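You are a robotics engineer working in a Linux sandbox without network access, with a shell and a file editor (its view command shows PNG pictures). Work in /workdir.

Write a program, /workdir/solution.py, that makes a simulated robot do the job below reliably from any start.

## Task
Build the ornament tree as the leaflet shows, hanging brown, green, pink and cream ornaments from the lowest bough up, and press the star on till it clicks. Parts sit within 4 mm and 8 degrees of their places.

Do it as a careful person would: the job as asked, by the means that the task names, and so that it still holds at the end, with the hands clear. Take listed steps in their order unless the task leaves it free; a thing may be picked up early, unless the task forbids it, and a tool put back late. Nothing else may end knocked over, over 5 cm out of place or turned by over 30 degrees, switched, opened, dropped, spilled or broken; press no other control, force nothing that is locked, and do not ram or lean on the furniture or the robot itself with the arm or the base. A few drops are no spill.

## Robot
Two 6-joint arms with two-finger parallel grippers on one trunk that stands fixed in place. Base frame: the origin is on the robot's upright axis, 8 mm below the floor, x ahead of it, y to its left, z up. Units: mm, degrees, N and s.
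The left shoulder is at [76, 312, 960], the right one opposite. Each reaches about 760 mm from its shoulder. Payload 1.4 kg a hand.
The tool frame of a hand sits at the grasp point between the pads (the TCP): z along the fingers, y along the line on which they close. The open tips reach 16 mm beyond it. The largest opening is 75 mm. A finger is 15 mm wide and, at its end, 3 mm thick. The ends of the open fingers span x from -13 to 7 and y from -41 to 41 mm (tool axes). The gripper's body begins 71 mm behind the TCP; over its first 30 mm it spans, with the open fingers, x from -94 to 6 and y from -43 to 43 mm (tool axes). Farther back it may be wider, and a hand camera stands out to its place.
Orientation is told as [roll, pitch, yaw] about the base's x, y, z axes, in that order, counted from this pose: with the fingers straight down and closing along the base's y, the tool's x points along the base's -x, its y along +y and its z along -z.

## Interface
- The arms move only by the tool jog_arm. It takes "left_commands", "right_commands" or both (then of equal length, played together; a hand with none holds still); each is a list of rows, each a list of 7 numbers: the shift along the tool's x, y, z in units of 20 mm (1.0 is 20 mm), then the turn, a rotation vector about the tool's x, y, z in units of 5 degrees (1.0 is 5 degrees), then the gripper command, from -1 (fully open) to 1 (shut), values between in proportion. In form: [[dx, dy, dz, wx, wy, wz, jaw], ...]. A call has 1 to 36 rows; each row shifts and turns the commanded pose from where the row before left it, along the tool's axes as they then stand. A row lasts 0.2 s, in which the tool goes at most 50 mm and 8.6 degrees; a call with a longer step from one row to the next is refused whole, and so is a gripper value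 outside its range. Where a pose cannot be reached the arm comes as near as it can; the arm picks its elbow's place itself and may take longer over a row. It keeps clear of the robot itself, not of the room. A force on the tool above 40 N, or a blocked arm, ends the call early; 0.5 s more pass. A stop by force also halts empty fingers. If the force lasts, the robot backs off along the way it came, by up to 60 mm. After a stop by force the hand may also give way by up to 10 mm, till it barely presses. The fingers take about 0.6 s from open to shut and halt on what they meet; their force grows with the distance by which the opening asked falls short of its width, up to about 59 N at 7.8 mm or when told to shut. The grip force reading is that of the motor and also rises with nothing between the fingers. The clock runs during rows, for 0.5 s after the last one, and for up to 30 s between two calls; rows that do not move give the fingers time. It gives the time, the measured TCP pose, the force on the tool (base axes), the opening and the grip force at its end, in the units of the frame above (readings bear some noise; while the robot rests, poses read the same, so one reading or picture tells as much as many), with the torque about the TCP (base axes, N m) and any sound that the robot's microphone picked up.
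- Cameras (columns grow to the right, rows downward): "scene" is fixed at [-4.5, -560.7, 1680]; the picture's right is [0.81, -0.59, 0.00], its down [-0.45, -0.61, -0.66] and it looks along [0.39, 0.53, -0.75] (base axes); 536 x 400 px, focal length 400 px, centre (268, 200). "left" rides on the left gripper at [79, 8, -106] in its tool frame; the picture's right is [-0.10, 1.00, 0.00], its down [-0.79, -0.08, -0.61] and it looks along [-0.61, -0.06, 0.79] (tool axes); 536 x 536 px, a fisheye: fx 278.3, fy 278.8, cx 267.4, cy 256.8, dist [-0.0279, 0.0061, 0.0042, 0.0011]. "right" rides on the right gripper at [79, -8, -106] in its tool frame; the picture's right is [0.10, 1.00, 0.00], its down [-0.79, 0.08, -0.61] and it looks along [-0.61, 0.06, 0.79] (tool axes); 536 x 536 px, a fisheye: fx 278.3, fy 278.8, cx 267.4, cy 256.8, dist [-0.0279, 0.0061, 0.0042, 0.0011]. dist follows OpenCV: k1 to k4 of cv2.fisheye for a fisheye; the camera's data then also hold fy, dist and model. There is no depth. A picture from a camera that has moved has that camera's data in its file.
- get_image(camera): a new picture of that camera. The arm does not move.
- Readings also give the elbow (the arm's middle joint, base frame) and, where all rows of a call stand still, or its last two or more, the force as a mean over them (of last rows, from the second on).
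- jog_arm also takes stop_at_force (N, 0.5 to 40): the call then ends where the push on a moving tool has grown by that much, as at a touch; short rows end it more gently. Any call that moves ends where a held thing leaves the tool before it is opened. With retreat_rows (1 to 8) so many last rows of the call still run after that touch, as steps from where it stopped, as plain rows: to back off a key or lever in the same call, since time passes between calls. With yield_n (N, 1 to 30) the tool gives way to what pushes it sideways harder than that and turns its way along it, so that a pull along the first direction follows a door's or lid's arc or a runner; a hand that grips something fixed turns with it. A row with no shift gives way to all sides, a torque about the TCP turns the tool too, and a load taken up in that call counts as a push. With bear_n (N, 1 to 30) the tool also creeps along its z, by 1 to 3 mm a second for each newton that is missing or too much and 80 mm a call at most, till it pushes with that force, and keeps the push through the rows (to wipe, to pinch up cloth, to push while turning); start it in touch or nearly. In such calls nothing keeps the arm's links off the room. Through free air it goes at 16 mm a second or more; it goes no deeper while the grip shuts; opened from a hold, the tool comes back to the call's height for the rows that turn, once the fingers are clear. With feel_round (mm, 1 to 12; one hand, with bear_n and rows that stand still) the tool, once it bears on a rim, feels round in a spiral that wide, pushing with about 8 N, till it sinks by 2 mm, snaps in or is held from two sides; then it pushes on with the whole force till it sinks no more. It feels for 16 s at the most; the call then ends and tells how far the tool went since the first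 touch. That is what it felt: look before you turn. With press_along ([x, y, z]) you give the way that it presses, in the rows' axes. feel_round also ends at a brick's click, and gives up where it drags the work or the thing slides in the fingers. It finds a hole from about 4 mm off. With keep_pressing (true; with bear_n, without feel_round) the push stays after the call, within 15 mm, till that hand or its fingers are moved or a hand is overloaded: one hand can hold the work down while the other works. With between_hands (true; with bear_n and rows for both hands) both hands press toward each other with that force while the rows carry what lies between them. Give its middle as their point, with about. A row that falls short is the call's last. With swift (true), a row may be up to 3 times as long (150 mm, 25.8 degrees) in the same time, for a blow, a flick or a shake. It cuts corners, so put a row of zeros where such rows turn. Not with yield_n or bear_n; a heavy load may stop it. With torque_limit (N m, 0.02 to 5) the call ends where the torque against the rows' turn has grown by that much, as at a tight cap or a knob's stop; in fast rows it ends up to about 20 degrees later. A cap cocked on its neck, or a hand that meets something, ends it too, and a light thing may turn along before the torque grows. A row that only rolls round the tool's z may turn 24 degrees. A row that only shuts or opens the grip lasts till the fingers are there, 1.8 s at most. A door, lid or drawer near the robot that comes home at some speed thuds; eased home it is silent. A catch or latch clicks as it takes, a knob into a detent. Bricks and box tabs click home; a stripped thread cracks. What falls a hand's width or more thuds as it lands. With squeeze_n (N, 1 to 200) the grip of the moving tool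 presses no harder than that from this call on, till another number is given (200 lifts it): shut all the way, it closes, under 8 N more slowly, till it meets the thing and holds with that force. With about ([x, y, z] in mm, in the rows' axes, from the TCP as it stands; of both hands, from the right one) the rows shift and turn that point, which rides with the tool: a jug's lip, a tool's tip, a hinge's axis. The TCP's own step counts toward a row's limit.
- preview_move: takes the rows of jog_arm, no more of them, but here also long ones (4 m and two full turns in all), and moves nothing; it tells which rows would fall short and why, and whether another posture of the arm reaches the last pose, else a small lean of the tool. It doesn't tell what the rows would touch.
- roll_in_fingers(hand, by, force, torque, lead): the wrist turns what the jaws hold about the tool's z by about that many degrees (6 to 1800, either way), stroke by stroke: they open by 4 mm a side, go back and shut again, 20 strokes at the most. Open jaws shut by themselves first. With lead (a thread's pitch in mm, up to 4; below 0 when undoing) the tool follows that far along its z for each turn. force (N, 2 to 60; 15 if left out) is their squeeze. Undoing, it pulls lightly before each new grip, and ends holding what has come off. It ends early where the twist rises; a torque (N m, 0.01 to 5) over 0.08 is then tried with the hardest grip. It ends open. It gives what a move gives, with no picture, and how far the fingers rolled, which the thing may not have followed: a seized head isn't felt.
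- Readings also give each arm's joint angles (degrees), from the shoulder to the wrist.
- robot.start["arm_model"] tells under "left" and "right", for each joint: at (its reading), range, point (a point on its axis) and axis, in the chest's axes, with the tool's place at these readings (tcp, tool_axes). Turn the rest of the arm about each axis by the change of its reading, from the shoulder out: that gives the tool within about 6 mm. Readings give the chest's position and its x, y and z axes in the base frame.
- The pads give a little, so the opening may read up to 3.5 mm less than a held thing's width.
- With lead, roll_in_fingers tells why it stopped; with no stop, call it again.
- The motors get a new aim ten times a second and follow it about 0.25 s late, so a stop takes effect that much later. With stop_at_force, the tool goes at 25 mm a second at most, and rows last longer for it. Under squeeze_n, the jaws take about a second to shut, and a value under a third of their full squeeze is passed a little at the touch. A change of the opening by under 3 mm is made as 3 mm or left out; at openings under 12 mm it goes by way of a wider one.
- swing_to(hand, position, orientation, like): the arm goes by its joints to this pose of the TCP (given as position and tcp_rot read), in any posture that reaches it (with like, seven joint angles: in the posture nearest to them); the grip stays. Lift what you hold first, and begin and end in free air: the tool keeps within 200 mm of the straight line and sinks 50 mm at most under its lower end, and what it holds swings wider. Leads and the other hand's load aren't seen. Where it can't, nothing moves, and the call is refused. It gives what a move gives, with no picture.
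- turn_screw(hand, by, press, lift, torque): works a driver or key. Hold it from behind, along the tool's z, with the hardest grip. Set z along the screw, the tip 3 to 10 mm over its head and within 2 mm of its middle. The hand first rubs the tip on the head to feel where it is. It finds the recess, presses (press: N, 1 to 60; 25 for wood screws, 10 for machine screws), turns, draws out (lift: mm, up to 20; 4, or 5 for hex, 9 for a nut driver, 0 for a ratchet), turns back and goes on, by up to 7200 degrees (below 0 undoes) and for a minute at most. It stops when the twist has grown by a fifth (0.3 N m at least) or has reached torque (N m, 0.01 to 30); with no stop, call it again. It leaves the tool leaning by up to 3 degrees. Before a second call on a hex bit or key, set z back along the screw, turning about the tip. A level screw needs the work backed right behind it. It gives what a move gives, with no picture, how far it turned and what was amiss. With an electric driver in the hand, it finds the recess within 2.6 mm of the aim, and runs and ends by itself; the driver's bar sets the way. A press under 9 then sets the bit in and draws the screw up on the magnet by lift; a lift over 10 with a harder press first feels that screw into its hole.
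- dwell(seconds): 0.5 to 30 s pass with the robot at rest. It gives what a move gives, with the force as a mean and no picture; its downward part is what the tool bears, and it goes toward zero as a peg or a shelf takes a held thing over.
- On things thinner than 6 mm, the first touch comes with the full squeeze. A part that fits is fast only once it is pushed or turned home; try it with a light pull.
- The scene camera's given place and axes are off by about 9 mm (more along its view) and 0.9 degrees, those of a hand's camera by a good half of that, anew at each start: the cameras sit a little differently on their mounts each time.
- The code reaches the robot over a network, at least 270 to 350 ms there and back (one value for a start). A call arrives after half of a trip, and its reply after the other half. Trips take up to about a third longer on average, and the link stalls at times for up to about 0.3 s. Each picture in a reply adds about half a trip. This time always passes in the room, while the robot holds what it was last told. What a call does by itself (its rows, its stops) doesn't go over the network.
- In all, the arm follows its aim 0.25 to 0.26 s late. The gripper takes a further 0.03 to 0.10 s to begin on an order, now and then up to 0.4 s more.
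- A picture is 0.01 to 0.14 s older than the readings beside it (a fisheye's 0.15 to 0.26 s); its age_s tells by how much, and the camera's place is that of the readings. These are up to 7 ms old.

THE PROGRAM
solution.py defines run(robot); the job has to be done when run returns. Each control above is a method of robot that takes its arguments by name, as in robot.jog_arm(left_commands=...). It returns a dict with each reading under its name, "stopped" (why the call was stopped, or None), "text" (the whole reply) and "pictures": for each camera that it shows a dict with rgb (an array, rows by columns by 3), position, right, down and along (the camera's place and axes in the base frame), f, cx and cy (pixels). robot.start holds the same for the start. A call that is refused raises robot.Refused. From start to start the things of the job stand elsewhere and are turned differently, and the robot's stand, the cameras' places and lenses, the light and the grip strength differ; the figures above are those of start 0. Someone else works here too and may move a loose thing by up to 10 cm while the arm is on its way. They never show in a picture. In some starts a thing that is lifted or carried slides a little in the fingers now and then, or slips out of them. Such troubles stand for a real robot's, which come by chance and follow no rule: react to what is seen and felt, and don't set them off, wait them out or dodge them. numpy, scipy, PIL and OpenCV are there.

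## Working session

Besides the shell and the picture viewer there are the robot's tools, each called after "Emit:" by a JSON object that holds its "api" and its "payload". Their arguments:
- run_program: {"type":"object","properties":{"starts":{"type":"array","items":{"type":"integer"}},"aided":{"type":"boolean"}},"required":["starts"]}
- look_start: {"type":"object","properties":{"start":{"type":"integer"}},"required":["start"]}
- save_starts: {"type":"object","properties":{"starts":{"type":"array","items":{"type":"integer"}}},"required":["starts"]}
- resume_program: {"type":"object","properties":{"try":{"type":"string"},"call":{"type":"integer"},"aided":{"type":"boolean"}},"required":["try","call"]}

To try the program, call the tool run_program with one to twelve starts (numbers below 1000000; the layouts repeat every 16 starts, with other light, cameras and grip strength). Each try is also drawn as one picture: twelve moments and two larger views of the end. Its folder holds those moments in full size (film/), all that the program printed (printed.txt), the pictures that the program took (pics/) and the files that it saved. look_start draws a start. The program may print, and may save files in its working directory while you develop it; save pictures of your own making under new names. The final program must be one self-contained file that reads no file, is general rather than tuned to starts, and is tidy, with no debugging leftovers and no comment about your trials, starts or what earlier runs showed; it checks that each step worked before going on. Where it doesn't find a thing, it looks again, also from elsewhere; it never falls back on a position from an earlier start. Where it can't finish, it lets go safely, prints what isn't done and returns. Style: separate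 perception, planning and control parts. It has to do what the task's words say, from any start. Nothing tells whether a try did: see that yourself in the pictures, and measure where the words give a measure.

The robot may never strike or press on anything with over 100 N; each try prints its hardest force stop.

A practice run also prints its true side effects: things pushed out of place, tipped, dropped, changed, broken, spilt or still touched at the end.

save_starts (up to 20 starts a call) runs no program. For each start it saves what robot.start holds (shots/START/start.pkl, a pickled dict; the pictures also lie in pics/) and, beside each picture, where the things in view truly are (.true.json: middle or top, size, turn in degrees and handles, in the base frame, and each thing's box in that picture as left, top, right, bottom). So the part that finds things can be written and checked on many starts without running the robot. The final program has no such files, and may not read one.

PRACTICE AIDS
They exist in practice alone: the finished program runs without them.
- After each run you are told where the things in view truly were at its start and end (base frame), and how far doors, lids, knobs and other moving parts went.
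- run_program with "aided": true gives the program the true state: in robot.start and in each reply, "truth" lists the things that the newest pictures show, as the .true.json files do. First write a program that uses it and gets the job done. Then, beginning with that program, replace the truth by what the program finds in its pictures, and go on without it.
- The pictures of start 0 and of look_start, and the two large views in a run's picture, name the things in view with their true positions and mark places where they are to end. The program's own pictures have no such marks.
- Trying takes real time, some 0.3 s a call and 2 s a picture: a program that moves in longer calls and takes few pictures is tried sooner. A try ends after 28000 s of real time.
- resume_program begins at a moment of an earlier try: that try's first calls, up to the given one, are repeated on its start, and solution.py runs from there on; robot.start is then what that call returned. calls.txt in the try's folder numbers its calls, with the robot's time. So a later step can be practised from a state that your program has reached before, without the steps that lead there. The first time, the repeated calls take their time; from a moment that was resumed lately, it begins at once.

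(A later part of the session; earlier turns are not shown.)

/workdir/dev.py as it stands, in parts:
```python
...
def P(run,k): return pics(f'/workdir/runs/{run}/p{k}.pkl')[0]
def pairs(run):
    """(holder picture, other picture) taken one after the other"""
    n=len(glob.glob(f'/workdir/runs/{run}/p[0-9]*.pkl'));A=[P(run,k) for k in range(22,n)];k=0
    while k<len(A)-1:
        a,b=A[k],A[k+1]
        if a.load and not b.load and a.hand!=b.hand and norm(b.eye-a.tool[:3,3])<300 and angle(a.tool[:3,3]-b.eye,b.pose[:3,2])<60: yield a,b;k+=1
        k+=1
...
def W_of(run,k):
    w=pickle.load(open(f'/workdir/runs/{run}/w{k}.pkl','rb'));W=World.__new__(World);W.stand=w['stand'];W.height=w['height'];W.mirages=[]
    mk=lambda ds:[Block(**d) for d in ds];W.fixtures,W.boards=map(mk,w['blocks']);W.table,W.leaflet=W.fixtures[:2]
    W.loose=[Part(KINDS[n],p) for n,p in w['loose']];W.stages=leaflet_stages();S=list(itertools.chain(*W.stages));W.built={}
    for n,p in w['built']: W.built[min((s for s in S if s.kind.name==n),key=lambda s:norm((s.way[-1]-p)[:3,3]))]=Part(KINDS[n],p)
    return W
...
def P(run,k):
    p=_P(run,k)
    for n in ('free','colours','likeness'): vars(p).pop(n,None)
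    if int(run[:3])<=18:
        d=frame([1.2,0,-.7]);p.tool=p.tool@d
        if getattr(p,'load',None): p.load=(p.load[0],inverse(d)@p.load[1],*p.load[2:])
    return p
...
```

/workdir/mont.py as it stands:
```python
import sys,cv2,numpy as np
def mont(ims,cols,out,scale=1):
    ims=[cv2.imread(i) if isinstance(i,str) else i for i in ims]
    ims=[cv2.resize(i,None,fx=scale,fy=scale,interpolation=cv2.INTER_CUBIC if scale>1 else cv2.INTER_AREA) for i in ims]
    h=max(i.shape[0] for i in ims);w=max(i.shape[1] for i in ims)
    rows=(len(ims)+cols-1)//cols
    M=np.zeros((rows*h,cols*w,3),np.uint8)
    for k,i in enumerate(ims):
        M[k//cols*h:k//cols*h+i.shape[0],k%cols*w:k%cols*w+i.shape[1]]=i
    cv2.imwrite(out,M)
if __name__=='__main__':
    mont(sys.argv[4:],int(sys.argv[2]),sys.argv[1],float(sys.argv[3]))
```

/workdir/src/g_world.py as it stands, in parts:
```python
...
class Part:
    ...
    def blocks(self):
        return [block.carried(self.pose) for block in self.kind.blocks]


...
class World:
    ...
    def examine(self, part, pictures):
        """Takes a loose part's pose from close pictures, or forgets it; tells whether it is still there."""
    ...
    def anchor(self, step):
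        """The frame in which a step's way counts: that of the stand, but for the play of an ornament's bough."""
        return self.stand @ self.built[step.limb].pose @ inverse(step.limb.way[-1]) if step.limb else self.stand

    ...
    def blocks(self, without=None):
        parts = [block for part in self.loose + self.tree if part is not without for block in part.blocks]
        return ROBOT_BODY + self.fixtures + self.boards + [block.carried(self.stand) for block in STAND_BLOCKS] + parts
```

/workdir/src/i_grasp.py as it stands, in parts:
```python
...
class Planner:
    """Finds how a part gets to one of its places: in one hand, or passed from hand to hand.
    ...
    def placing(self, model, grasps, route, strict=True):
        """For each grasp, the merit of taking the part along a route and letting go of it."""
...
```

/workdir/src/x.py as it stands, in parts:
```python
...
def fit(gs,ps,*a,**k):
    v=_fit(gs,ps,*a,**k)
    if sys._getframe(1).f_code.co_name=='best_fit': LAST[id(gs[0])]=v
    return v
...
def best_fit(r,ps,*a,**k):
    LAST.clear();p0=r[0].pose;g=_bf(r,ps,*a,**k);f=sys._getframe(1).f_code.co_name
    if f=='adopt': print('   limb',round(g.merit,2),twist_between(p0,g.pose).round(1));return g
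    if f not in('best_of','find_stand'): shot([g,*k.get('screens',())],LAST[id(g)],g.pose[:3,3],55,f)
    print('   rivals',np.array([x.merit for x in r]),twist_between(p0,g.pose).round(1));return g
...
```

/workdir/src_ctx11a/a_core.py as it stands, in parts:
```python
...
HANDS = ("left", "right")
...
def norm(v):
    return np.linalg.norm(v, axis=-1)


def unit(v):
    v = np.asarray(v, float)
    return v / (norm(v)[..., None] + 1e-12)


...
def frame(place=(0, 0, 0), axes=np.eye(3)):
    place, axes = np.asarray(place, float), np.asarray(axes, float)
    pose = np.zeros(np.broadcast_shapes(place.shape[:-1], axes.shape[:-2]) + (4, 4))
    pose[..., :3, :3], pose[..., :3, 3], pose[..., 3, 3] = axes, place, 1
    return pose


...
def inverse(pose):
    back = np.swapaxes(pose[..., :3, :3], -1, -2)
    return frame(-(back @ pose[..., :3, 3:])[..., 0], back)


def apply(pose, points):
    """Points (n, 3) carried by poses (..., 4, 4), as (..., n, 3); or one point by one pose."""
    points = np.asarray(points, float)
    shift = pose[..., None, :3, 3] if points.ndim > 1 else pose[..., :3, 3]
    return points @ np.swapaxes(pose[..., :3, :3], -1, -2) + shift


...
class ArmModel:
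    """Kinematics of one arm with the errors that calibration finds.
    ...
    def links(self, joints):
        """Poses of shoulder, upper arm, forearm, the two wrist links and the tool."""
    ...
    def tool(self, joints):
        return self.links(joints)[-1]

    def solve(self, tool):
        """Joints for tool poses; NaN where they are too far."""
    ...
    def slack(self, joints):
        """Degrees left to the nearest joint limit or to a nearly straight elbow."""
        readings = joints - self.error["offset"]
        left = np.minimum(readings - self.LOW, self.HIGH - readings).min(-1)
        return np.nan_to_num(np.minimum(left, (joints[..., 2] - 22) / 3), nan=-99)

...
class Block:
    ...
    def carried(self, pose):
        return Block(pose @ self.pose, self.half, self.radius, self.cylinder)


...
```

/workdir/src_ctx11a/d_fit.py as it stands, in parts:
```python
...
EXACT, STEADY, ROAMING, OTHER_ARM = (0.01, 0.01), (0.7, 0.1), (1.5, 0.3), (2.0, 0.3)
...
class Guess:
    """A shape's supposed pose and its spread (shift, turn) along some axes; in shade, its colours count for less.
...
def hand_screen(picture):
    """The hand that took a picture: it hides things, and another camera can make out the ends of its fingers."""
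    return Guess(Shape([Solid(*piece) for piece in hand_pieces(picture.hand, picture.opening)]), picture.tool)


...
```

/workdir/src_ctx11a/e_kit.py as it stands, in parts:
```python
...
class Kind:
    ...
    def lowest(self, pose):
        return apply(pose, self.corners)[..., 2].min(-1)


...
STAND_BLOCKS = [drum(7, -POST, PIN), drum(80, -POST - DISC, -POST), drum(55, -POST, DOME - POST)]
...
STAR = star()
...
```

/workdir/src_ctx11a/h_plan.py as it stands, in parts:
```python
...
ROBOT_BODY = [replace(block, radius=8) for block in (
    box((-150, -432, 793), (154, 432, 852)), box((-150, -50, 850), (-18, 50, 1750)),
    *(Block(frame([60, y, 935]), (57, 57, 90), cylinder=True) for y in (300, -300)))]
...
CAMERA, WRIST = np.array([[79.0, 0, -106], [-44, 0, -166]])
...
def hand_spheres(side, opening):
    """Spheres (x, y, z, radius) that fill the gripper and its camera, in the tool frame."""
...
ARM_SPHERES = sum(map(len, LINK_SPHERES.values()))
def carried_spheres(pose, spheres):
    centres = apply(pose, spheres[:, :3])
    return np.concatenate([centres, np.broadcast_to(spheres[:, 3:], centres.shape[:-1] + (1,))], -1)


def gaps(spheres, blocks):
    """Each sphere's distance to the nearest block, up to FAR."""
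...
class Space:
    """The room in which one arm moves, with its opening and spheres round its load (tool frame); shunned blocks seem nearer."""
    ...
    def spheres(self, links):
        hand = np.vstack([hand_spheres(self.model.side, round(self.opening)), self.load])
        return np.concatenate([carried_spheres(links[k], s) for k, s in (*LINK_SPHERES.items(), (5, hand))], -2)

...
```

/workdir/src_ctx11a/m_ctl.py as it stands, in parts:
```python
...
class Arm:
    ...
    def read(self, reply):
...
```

View /workdir/v/d.png

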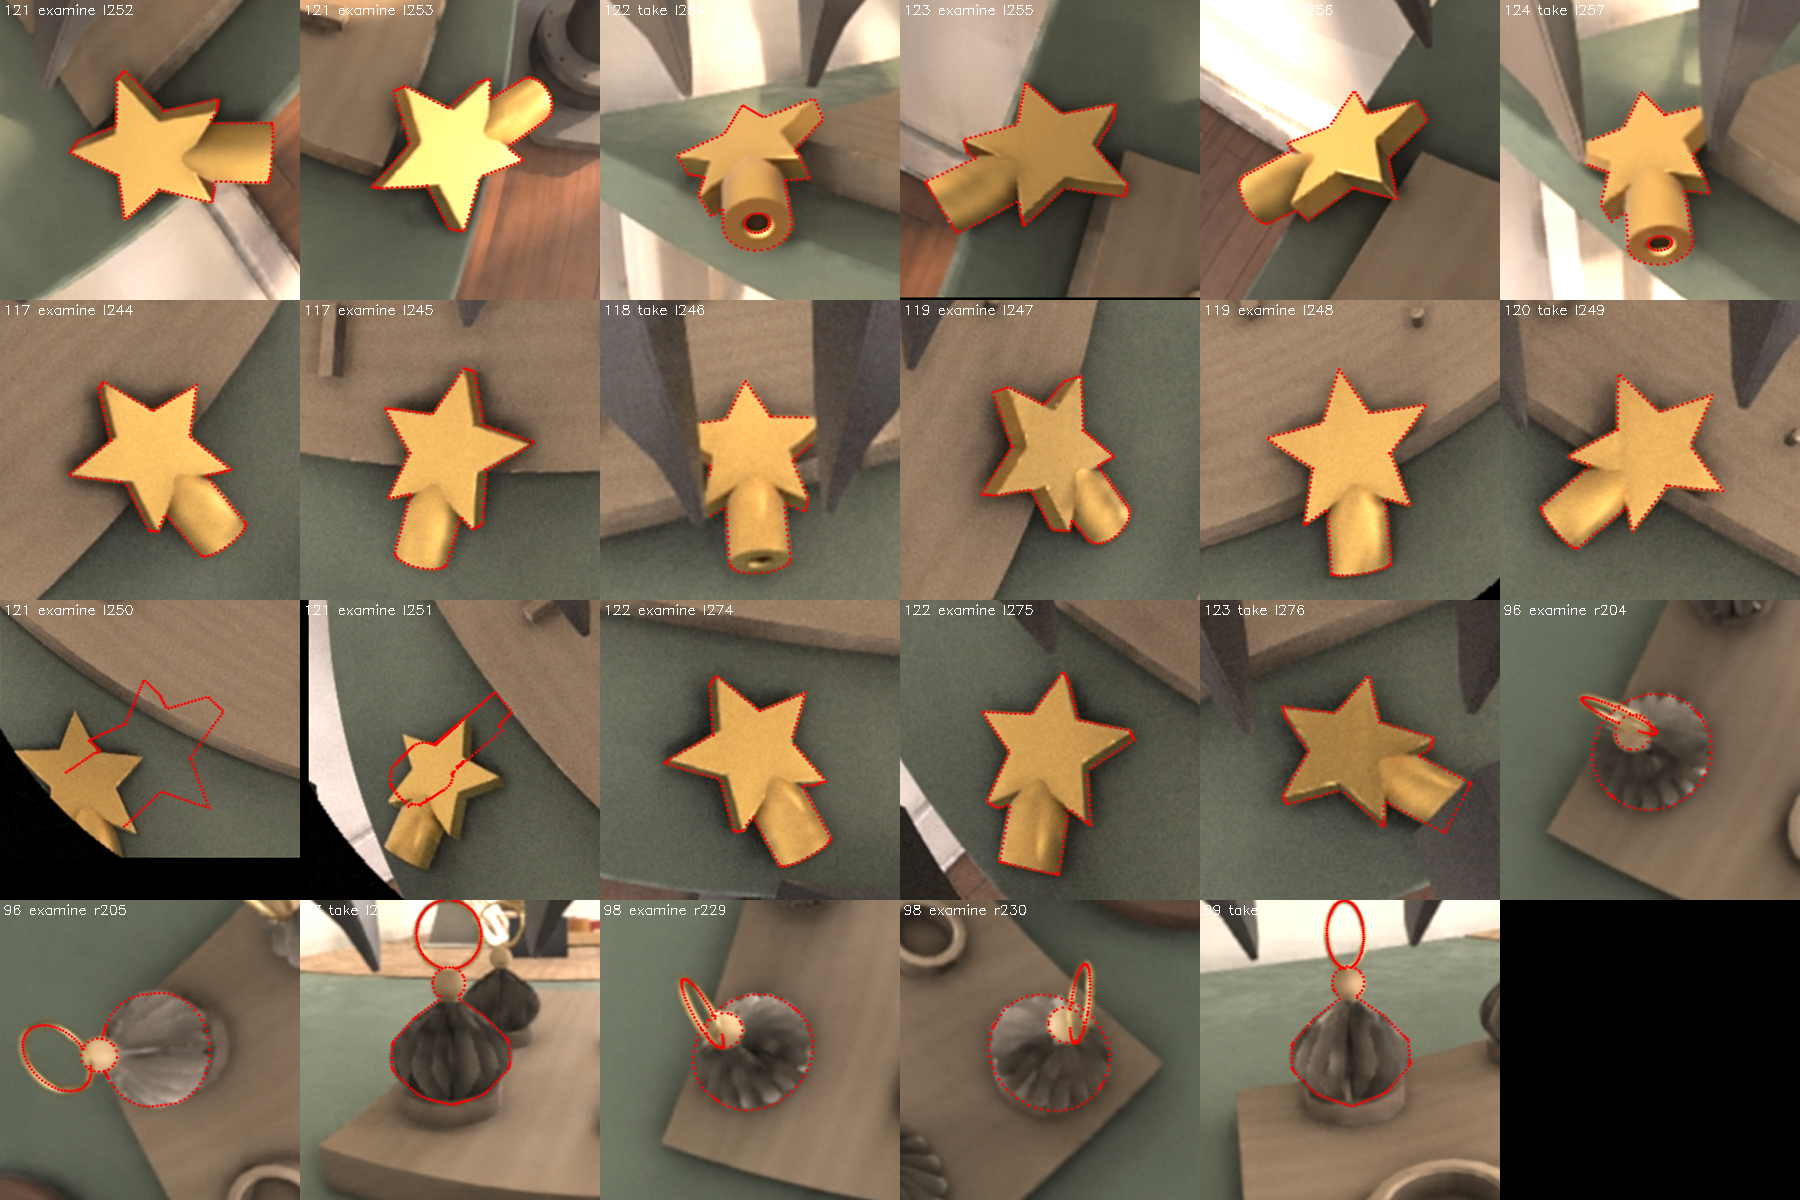

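```bash
cd /workdir && cat > t48.py <<'E'
exec(open('dev.py').read())
def tips(R,w): return [apply(R,np.array([[-6,s*w/2,16],[7,s*w/2,16.]])).round(1).tolist() for s in (1,-1)]
for run,ks,pos,w in (('027_start33',(252,253,254),[411.7,458.6,766.8],31.5),('027_start33',(255,256,257),[406.8,456,759.2],31.5),('027_start46',(244,245,246),[219.7,422.4,774.6],30),('027_start46',(247,248,249),[252.6,412.7,774.7],61)):
    W=W_of(run,16);part=[p for p in W.loose if p.kind is STAR][0];A=[P(run,k) for k in ks];W.examine(part,A[:2])
    g=best_fit([Guess(part.kind.shape,part.pose,(2.5,2.5,1,.5,.5,1))],A[2:],6,EXACT)
    g2=best_fit([Guess(part.kind.shape,part.pose,(5,5,5,.5,.5,1))],A[2:],6,EXACT)
    print(run,'examine',part.place,'take',g.pose[:3,3],'free',g2.pose[:3,3],'lowest',STAR.lowest(g.pose)-W.height,'axes',g.pose[2,:3], 'table',W.height)
    T=frame(pos,A[2].tool[:3,:3]);R=inverse(g.pose)@T
    print('  tool',R[:3,3],'tips',tips(R,w),'tip z',[round(p[2]-W.height,1) for t in tips(T,w) for p in t])
    print('  gap star',gaps(carried_spheres(R,hand_spheres(1,w)),STAR.blocks).min(),'wrist line',unit(apply(T,WRIST)-T[:3,3]))
    h=hand_screen(A[2]);h=replace(h,spread=(3,3,3,.1,.1,.1)) if hasattr(h,'spread') else h
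    fit([h],A[2:],8,EXACT);print('  fingers off',(inverse(A[2].tool)@h.pose)[:3,3],h.support)
    M=ArmModel('left',A[2].errors);q=M.solve(T);sp=Space(M,W.blocks(part),w);S=sp.spheres(M.links(q));G=gaps(S,ROBOT_BODY[:2]);print('  body gap',G.min(),(inverse(T)@[*S[G.argmin(),:3],1])[:3])
run='027_start39';W=W_of(run,14);p=P(run,206);M=ArmModel('left',p.errors);T=frame([590.4,-45,784.3],p.tool[:3,:3]);q=M.solve(T)
sp=Space(M,[],55);S=sp.spheres(M.links(q))[:ARM_SPHERES];print(q);print(S)
for n,b in (('body',ROBOT_BODY),('stand',[x.carried(W.stand) for x in STAND_BLOCKS]),*((t.kind.name,t.blocks) for t in W.tree)): print(n,gaps(S,b).round())
print(W.stand[:3,3])
E
timeout 300 python3 t48.py; sed -n 60,223p src/h_plan.py
```

```text
027_start33 examine [443.5  477.6  755.62] take [446.08 479.04 757.04] free [446.02 479.   757.08] lowest -0.8948387767526356 axes [-0.42  0.89  0.19] table 739.7862390574089
  tool [ -6.43  16.02 -37.38] tips [[[11.8, 12.6, -23.4], [14.3, 5.5, -34.0]], [[-17.7, 1.6, -23.1], [-15.2, -5.5, -33.7]]] tip z [np.float64(19.0), np.float64(9.7), np.float64(21.6), np.float64(12.2)]
  gap star 2.1652426392542807 wrist line [-0.48 -0.22  0.85]
  fingers off [0. 0. 0.] 0.0
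  body gap 45.0 [ -51.48   12.48 -446.57]
027_start33 examine [439.89 482.54 753.15] take [443.35 482.14 754.41] free [443.06 481.96 754.68] lowest -1.5759437403399943 axes [-0.37  0.92  0.15] table 739.7862390574089
  tool [ -2.83  11.03 -43.73] tips [[[16.3, 2.5, -33.7], [17.3, -0.9, -46.2]], [[-13.8, -6.7, -33.5], [-12.8, -10.1, -46.0]]] tip z [np.float64(6.0), np.float64(0.7), np.float64(8.6), np.float64(3.3)]
  gap star 5.225926320356987 wrist line [-0.18 -0.03  0.98]
  fingers off [0. 0. 0.] 0.0
  body gap 45.0 [ 100.71   37.37 -428.39]
027_start46 examine [255.85 418.87 761.98] take [258.7  418.89 762.37] free [258.62 418.91 762.49] lowest 13.473396582054534 axes [ 0.    1.   -0.01] table 739.204059934434
  tool [  0.68  11.72 -39.3 ] tips [[[15.3, -4.9, -34.1], [15.3, -4.3, -47.1]], [[-14.7, -4.2, -33.9], [-14.7, -3.6, -46.9]]] tip z [np.float64(18.8), np.float64(19.5), np.float64(19.4), np.float64(20.1)]
  gap star 3.886085491351819 wrist line [0.31 0.   0.95]
  fingers off [0. 0. 0.] 0.0
  body gap 15.685505471502054 [  88.    9. -120.]
027_start46 examine [254.88 408.81 764.26] take [255.7  409.39 764.39] free [255.69 409.39 764.41] lowest -0.29058495431297615 axes [0.11 0.92 0.37] table 739.204059934434
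  tool [ 4.02 10.51  0.45] tips [[[21.4, -6.5, -24.7], [11.7, -1.5, -31.7]], [[-14.4, -6.6, 24.7], [-24.1, -1.6, 17.7]]] tip z [np.float64(12.5), np.float64(13.4), np.float64(26.6), np.float64(27.6)]
  gap star 3.0939443118167524 wrist line [0.09 0.38 0.92]
  fingers off [0. 0. 0.] 0.0
  body gap 14.036636064523016 [  88.    9. -120.]
[ 25.69  73.63  43.18  25.05  53.99 -31.53]
[[ 223.01  218.69 1009.6    40.  ]
 [ 304.05  179.6  1036.79   58.  ]
 [ 354.2   155.4  1059.3    55.  ]
 [ 408.67  129.25 1046.09   40.  ]
 [ 449.07  109.9  1023.89   40.  ]
 [ 489.48   90.55 1001.68   40.  ]
 [ 526.     73.06  981.61   46.  ]
 [ 574.56   49.69  986.22   36.  ]
 [ 604.26   35.51  956.19   35.  ]
 [ 622.55   26.65  972.4    35.  ]]
body [45. 45. 45. 45. 45. 45. 45. 45. 45. 45.]
stand [45. 45. 45. 45. 40. 13. 13. 45. 45. 45.]
trunk [45. 45. 45. 45. 45. 45. 45. 45. 45. 45.]
longest bough [45. 45. 45. 45. 45. 45. 45. 45. 45. 45.]
brown ball [45. 45. 45. 45. 45. 45. 45. 45. 45. 45.]
brown ball [45. 45. 45. 45. 45. 45. 45. 45. 45. 45.]
bead [45. 45. 45. 45. 45. 45. 45. 45. 45. 45.]
long bough [45. 45. 45. 45. 45. 45. 45. 45. 45. 45.]
green ball [45. 45. 45. 45. 45. 45. 45. 45. 45. 45.]
green ball [45. 45. 45. 45. 45. 45. 45. 45. 45. 45.]
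bead [45. 45. 45. 45. 45. 45. 41. 45. 45. 45.]
short bough [45. 45. 45. 45. 45. 37. 11. 45. 45. 45.]
pink drop [45. 45. 45. 45. 45. 45. 20. 45. 45. 45.]
pink drop [45. 45. 45. 45. 45. 45. 45. 45. 45. 45.]
bead [45. 45. 45. 45. 45. 22. 10. 45. 45. 45.]
shortest bough [45. 45. 45. 45. 26. 11.  6. 39. 45. 45.]
[523.21 138.62 973.91]
    return nearest.reshape(spheres.shape[:-1])


@dataclass
class Space:
    """The room in which one arm moves, with its opening and spheres round its load (tool frame); shunned blocks seem nearer."""

    model: ArmModel
    blocks: list
    opening: float = 75.0
    load: np.ndarray = field(default_factory=lambda: np.zeros((0, 4)))
    shunned: list = field(default_factory=list)

    def spheres(self, links):
        hand = np.vstack([hand_spheres(self.model.side, round(self.opening)), self.load])
        return np.concatenate([carried_spheres(links[k], s) for k, s in (*LINK_SPHERES.items(), (5, hand))], -2)

    def obstacles(self, joints):
        """The arm in a posture, as the other arm has to reckon with it."""
        spheres = self.spheres(self.model.links(joints))
        hand = hand_spheres(self.model.side, round(self.opening))
        spheres[:, 3] += np.r_[[10] * ARM_SPHERES, 6 * (hand[:, 2] < -70), [0] * len(self.load)]
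        return [Cluster(spheres[:ARM_SPHERES]), Cluster(spheres[ARM_SPHERES:])]

    def reckoned_room(self, joints):
        """How far the arm is from where the robot, which goes by its motors' readings, keeps it off its body."""
        spheres = self.spheres(self.model.links(joints - self.model.error["offset"])) - np.r_[self.model.error["base"], 0]
        return gaps(spheres + [0, 0, 0, 7], ROBOT_BODY).min(-1)

    def clearance(self, joints):
        """Free distance round the arm for each posture; far below zero if the joints do not allow it."""
        allowed = self.model.slack(joints) > 1
        links = self.model.links(joints[allowed])
        spheres = self.spheres(links)
        hand = spheres[:, ARM_SPHERES:]
        beside = (hand[..., :3] - links[1][:, None, :3, 3]) @ links[1][:, :3, :3]
        beside[..., 2] -= np.clip(beside[..., 2], 0, 264)
        result = np.full(allowed.shape, -99.0)
        result[allowed] = np.min([gaps(spheres, self.blocks).min(-1), (norm(beside) - hand[..., 3]).min(-1) - 50,
                                  self.reckoned_room(joints[allowed])], 0)
        if self.shunned:
            result[allowed] = np.minimum(result[allowed], 0.4 * gaps(spheres, self.shunned).min(-1))
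        return result

    def travel_of(self, joints):
        """How far any part of the arm goes from each posture to the next."""
        return norm(np.diff(self.spheres(self.model.links(joints))[..., :3], axis=0)).max(-1)

    def between(self, start, end):
        return np.linspace(start, end, int(self.travel_of(np.linspace(start, end, 5)).sum() / 9) + 2)


class Trip:
    """The search for a free way between two postures; near these, it may come as close to things as they do."""

    def __init__(self, space, start, goal, random):
        self.space, self.ends, self.random, self.margin = space, np.array([start, goal]), random, MARGIN
        self.room, self.places = space.clearance(self.ends), space.model.tool(self.ends)[:, :3, 3]

    def free_part(self, a, b):
        """The postures along a straight leg as far as it is free, and whether that is all of it."""
        joints = self.space.between(a, b)
        away = norm(self.space.model.tool(joints)[:, None, :3, 3] - self.places) + abs(joints[:, None] - self.ends).max(-1)
        free = self.space.clearance(joints) >= np.minimum((self.room - 1.5 + self.margin * away / 200).min(1), self.margin)
        return joints[:np.argmin(np.r_[True, free[1:], False])], free[1:].all()

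    def free(self, a, b):
        return self.free_part(a, b)[1]

    def venture(self, tree):
        """A random posture, mostly one near those of a tree."""
        random, model = self.random, self.space.model
        if random.random() < 0.3:
            return random.uniform([-70, -30, 50, 0, 50, -100], [70, 40, 130, 85, 130, 100])
        twist = np.r_[random.normal([0, 0, 60], 65), random.normal(0, 20, 3)] * random.uniform(0.1, 1.5)
        return model.solve(nudged(model.tool(tree[random.integers(len(tree))][-1]), twist))

    def corners(self):
        """Postures joined by free straight legs, found by growing random trees from both ends; the margin shrinks if need be."""
        if self.free(*self.ends):
            return self.ends
        trees = [[[end]] for end in self.ends]
        for step in range(1500):
            own, other = trees[step % 2], trees[1 - step % 2]
            self.margin = np.interp(step, [200, 800], [MARGIN, MARGIN / 3])
            aim = self.venture(own)
            if np.isnan(aim).any():
                continue
            branch = min(own, key=lambda way: norm(way[-1] - aim))
            reached, _ = self.free_part(branch[-1], aim)
            if len(reached) > 2:
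                own.append(branch + [reached[-1]])
                facing = min(other, key=lambda way: norm(way[-1] - reached[-1]) * self.random.uniform(0.6, 1))
                if self.free(reached[-1], facing[-1]):
                    return self.shortened((own[-1] + facing[::-1])[::-1 if step % 2 else 1])
        raise Impasse("found no free way for the arm")

    def shortened(self, way):
        """A way without needless corners; that of a load is also drawn taut, which keeps it low."""
        way, kept = [q for a, b in itertools.pairwise(way) for q in np.linspace(a, b, 4)[:-1]] + way[-1:], [0]
        for k in range(len(way) - 1):
            if k == kept[-1]:
                kept.append(next((j for j in range(len(way) - 1, k + 1, -1) if self.free(way[k], way[j])), k + 1))
        way = np.array(way)[kept]
        for share, k in itertools.product((0.5, 0.5, 0.25) if len(self.space.load) else (), range(1, len(way) - 1)):
            corner = way[k] + share * ((way[k - 1] + way[k + 1]) / 2 - way[k])
            if self.free(way[k - 1], corner) and self.free(corner, way[k + 1]):
                way[k] = corner
        return way

    def poses(self, speed=42.0):
        """One tool pose for each row of the way, closer together near obstacles and at corners."""
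        rows, space = [], self.space
        for a, b in itertools.pairwise(self.corners()):
            joints = space.between(a, b)
            steps = space.travel_of(joints)
            run = np.r_[0, np.cumsum(steps)]
            pace = np.clip(np.minimum(1.2 * space.clearance(joints), 10 + np.minimum(run, 0.5 * (run[-1] - run))), 8, speed)
            clock = np.r_[0, np.cumsum(steps / pace[1:] + 1e-6)]
            share = np.interp(np.linspace(0, clock[-1], int(clock[-1]) + 2)[1:], clock, np.linspace(0, 1, len(clock)))
            rows.append(a + share[:, None] * (b - a))
        return space.model.tool(np.concatenate(rows))


def tool_axes(heading, pitch, roll=0.0):
    """The tool pointing down, then rolled, pitched (below zero: pointing ahead) and headed."""
    return turn(EZ, heading) @ turn(EY, pitch) @ turn(EX, roll) @ turn(EY, 180)


def in_sight(points, eyes, blocks):
    """The share of the points that each eye can see past the blocks."""
    toward = eyes[:, None, None] - points[:, None]
    line = points[:, None] + toward * np.geomspace(0.04, 0.9, 22)[:, None]
    return (gaps(np.concatenate([line, np.full(line.shape[:-1] + (1,), 2.5)], -1), blocks).min(-1) > 0).mean(-1)


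def viewpoint(space, start, points, screens, rate, random, distance, roaming):
    """A posture from which the camera sees the points past the screens.

    Rate judges the directions to look from; the lower the roaming, the nearer the posture is to the start.
    """
    count, model, target = 6000, space.model, points.mean(0)
    heading = bearing(target - model.base[:3, 3]) + random.normal(0, 12, count)
    pitch, roll, spin = random.uniform([-125, -85, -110], [20, 85, 110], (count, 3)).T
    inward = random.uniform(0, 20, count)
    rays = rotation(np.column_stack([random.uniform(-1, 1, count) * (18 + inward), -inward, 0 * inward])) @ EZ
    away = distance + random.exponential(45, count)
    tools = frame(target) @ tool_axes(heading, pitch, roll) @ turn(EZ, spin) @ frame(-CAMERA - away[:, None] * rays)
    joints, eyes = model.solve(tools), apply(tools, CAMERA)
    merit = rate(unit(eyes - target)) - away / 120 - np.nan_to_num(norm(joints - start)) / roaming
    order = np.argsort(-merit)
    best = (-np.inf, None)
    for batch in np.array_split(order[(model.slack(joints[order]) > 3) & (joints[order, 1] > -50)], 16):
        if not len(batch) or merit[batch[0]] < best[0]:
            break
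        batch = batch[space.clearance(joints[batch]) > MARGIN + 2]
        if len(batch):
            total = merit[batch] + 5 * (in_sight(points, eyes[batch], screens) - 1)
            best = max(best, (total.max(), batch[total.argmax()]))
    if best[1] is None:
        raise Setback("found no place to look from")
    return joints[best[1]]
```

```bash
cd /workdir && cat > t49.py <<'E'
exec(open('dev.py').read())
for run,wk in (('027_start42',3),('027_start32',7)):
  W=W_of(run,wk);rng=np.random.default_rng(0)
  steps=[s for st in W.stages for s in st if s not in W.built][:1];s=steps[0]
  print(run,s.kind.name,(W.stand@s.way[-1])[:3,3],W.stand[:3,3])
  for a,b in pairs(run):
    if a.load[0]!=s.kind.name or norm((a.tool@a.load[1]-W.stand@s.way[0])[:3,3])>50: continue
    Ms={h:ArmModel(h,p.errors) for p in (a,b) for h in [p.hand]};M=Ms[a.hand]
    pl=Planner([Ms[h] for h in HANDS],{s:W.anchor(s)},W.blocks(),W.table,rng,0)
    g=replace(pl.grasps[[0]],tool=inverse(a.load[1])[None],width=np.array([a.opening]))
    res=sorted([(pl.placing(M,g,r,False)[0],r.cost) for r in pl.routes if r.cost<6],reverse=True)[:5]
    q=M.solve(a.tool);sp=Space(M,[],a.opening);S=sp.spheres(M.links(q))
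    named=[('body',ROBOT_BODY),('table',[W.table]),('leaflet',[W.leaflet]),('boards',W.boards),('stand',[x.carried(W.stand) for x in STAND_BLOCKS]),*((t.kind.name,t.blocks) for t in W.tree+W.loose)]
    print(a.n,np.round(res,1).tolist(),q.round(),M.slack(q).round(),sorted([(round(gaps(S,bl).min()),n) for n,bl in named])[:2])
E
timeout 500 python3 t49.py
```

```text
027_start42 brown ball [521.43 104.08 783.19] [465.96 199.53 984.69]
74 [[-1.4, 0.0], [-5.0, 3.1], [-5.4, 4.2], [-6.0, 4.9], [-8.9, 5.3]] [ 24.  54.  63.  42.  86. -16.] 14.0 [(7, 'stand'), (10, 'longest bough')]
76 [[-4.9, 3.8], [-6.5, 4.9], [-6.5, 3.1], [-inf, 5.9], [-inf, 5.9]] [20. 69. 36. 66. 72. -8.] 5.0 [(2, 'longest bough'), (8, 'stand')]
78 [[-3.4, 0.0], [-4.9, 3.8], [-6.1, 4.9], [-6.6, 3.1], [-7.9, 5.3]] [ 24.  55.  62.  43.  86. -10.] 13.0 [(4, 'longest bough'), (20, 'stand')]
80 [[-4.8, 3.8], [-6.3, 4.9], [-7.1, 2.5], [-inf, 5.9], [-inf, 5.9]] [ 27.  69.  35.  68.  98. -10.] 4.0 [(5, 'longest bough'), (32, 'stand')]
98 [[-3.4, 0.0], [-5.3, 3.8], [-6.3, 4.9], [-6.5, 3.1], [-inf, 5.9]] [19. 55. 64. 41. 77.  0.] 14.0 [(7, 'longest bough'), (20, 'stand')]
110 [[-1.5, 0.0], [-5.5, 3.1], [-5.9, 4.2], [-6.1, 4.9], [-7.4, 4.4]] [22. 58. 58. 47. 80. -9.] 12.0 [(6, 'longest bough'), (12, 'stand')]
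112 [[-5.4, 2.1], [-7.1, 3.3], [-8.6, 5.3], [-inf, 5.9], [-inf, 5.9]] [21. 51. 72. 31. 80. -4.] 17.0 [(1, 'longest bough'), (22, 'stand')]
114 [[-5.5, 2.1], [-5.7, 3.3], [-7.1, 3.8], [-inf, 5.9], [-inf, 5.9]] [21. 53. 68. 35. 78. -6.] 15.0 [(5, 'longest bough'), (16, 'stand')]
027_start32 green ball [526.33 108.65 825.48] [488.6  192.99 979.98]
173 [[-1.8, 0.0], [-4.7, 3.1], [-5.3, 4.2], [-5.8, 4.9], [-inf, 5.9]] [ 24.  48.  66.  46.  81. -22.] 15.0 [(5, 'stand'), (10, 'long bough')]
183 [[-1.8, 0.0], [-4.7, 3.1], [-5.3, 4.2], [-5.8, 4.9], [-inf, 5.9]] [ 23.  48.  66.  45.  81. -22.] 15.0 [(5, 'stand'), (9, 'long bough')]
185 [[-3.6, 2.1], [-5.4, 2.1], [-5.6, 4.4], [-7.2, 3.8], [-8.6, 5.3]] [ 21.  51.  59.  55.  68. -52.] 12.0 [(4, 'stand'), (12, 'long bough')]
187 [[-4.5, 2.8], [-5.2, 3.8], [-8.1, 4.9], [-inf, 5.9], [-inf, 5.9]] [ 28.  41.  81.  28.  94. -29.] 20.0 [(5, 'stand'), (13, 'long bough')]
197 [[-5.0, 3.8], [-6.0, 2.8], [-8.1, 4.9], [-inf, 5.9], [-inf, 5.9]] [ 26.  36.  92.  16.  91. -31.] 23.0 [(5, 'stand'), (9, 'long bough')]
199 [[-5.1, 3.8], [-6.0, 2.8], [-8.1, 4.9], [-inf, 5.9], [-inf, 5.9]] [ 27.  37.  89.  18.  92. -31.] 22.0 [(3, 'stand'), (13, 'long bough')]
```

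```bash
cd /workdir && cat > t50.py <<'E'
import glob,re,sys,numpy as np
vec=lambda l,k=-1: np.array(re.findall(r'\[([^]]*)\]',l)[k].split(),float)
for d in sorted(sum((glob.glob(f'runs/{r}_start*') for r in sys.argv[1:]),[])):
    out=[];k=None;L=open(d+'/log.txt').read().splitlines()
    for i,l in enumerate(L):
        if l.startswith('====='): k=l[6:8] if 'ball' in l or 'drop' in l else None
        if not k: continue
        if l.startswith('ROUTE'): cost=float(l.split()[-1])
        if l.startswith('HOVER'): h=vec(l)
        if l.startswith('CONFIRM') and 'rivals' in L[i-1]:
            c=vec(L[i-1]);out.append(f'{k} {cost:.1f} h{h[5]:.0f} c{c[5]:.0f} |');k=None
    print(d[5:8],d[14:],*out)
E
python3 t50.py 024 027 | sed 's/ 0.0 / /g'
```

```text
024 35 br h-2 c0 | br h-2 c-9 | br h-2 c50 | br h-1 c-1 | gr h-3 c-10 | gr 2.8 h-0 c0 | pi h-3 c-8 | pi h-0 c1 | cr h-0 c0 | cr h-0 c-3 |
024 37 br h-1 c-0 | br h3 c8 | gr 1.8 h1 c-31 | gr h-1 c-8 | pi h0 c5 | pi h0 c4 | cr h-0 c-3 | cr h-0 c0 |
024 40 br h0 c4 | br h1 c0 | gr h2 c11 | gr 2.1 h2 c3 | pi 2.1 h-0 c-7 | pi h-0 c-3 | cr h1 c-0 | cr h-0 c-7 |
024 41 br h-1 c4 | br h1 c10 | gr h-0 c1 | gr h-1 c-6 | pi h0 c0 | pi 2.8 h-0 c-11 | cr h-0 c2 | cr h-1 c-4 |
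024 43 br 2.8 h-1 c10 | br 2.1 h1 c-4 | gr h1 c4 | gr h0 c1 | pi h-0 c1 | pi h0 c-1 | cr h0 c-5 | cr 2.5 h1 c-2 |
024 45 br h-0 c0 | br h-0 c-1 | gr h4 c10 | gr 2.5 h-0 c0 | pi h0 c1 | pi h-0 c-4 | cr h1 c4 | cr h1 c0 |
024 47 br h1 c-2 | br h1 c-1 | br 2.1 h-0 c-12 | gr h1 c4 | gr h0 c-7 | pi h-0 c1 | pi h3 c-6 | cr h2 c-14 | cr 2.1 h-1 c10 |
024 50 br h-0 c12 | br 1.8 h0 c-3 | gr h1 c4 | gr 1.8 h0 c3 | pi h0 c4 | pi h-0 c-9 |
027 32 br h0 c-0 | br h1 c9 | gr h-0 c10 | gr 2.8 h-0 c-4 | pi 2.5 h-1 c-5 |
027 33 br h2 c3 | br 1.8 h-0 c14 | gr h-6 c-6 | gr h-0 c2 | pi h-0 c9 | pi h-0 c-1 | cr h-0 c-0 | cr h-0 c-0 |
027 36 br h0 c-4 | br h-2 c-6 | gr h-0 c-2 | gr h-0 c-4 | pi h0 c-0 | pi h0 c5 | cr h2 c7 | cr h0 c4 |
027 38 br 1.8 h-0 c1 | br h-0 c-8 | gr 1.8 h1 c-19 | gr h-1 c0 | pi h-0 c5 | pi h-0 c1 | cr h-2 c-2 | cr h1 c5 |
027 39 br h-1 c1 | br h-0 c-4 | gr h-0 c-1 | gr 1.8 h0 c8 | pi h0 c0 | pi h0 c3 | cr h1 c-2 | cr h-1 c5 |
027 42 br h-2 c-6 | br 2.1 h1 c-7 | gr h-5 c1 | gr 2.1 h-1 c6 | pi h-1 c3 | pi h-0 c-4 | cr h2 c1 | cr 1.8 h0 c4 |
027 46 br h-0 c6 | br h-2 c-8 | gr 2.1 h0 c1 | gr 2.1 h-0 c-15 | pi h-1 c-2 | pi h0 c-5 | cr h0 c-1 | cr h1 c5 |
027 61 br h-1 c2 | br h0 c-0 | gr h2 c3 | gr 2.1 h-1 c-13 | pi h-1 c4 | pi h-0 c-4 | cr h-0 c-8 | cr 1.8 h0 c-4 |
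027 66 br h0 c7 | br h-2 c-12 | gr h-3 c0 | gr 2.5 h-0 c-2 | pi h-0 c2 | pi h-1 c-10 | cr h-1 c4 | cr h0 c6 |
027 76
```

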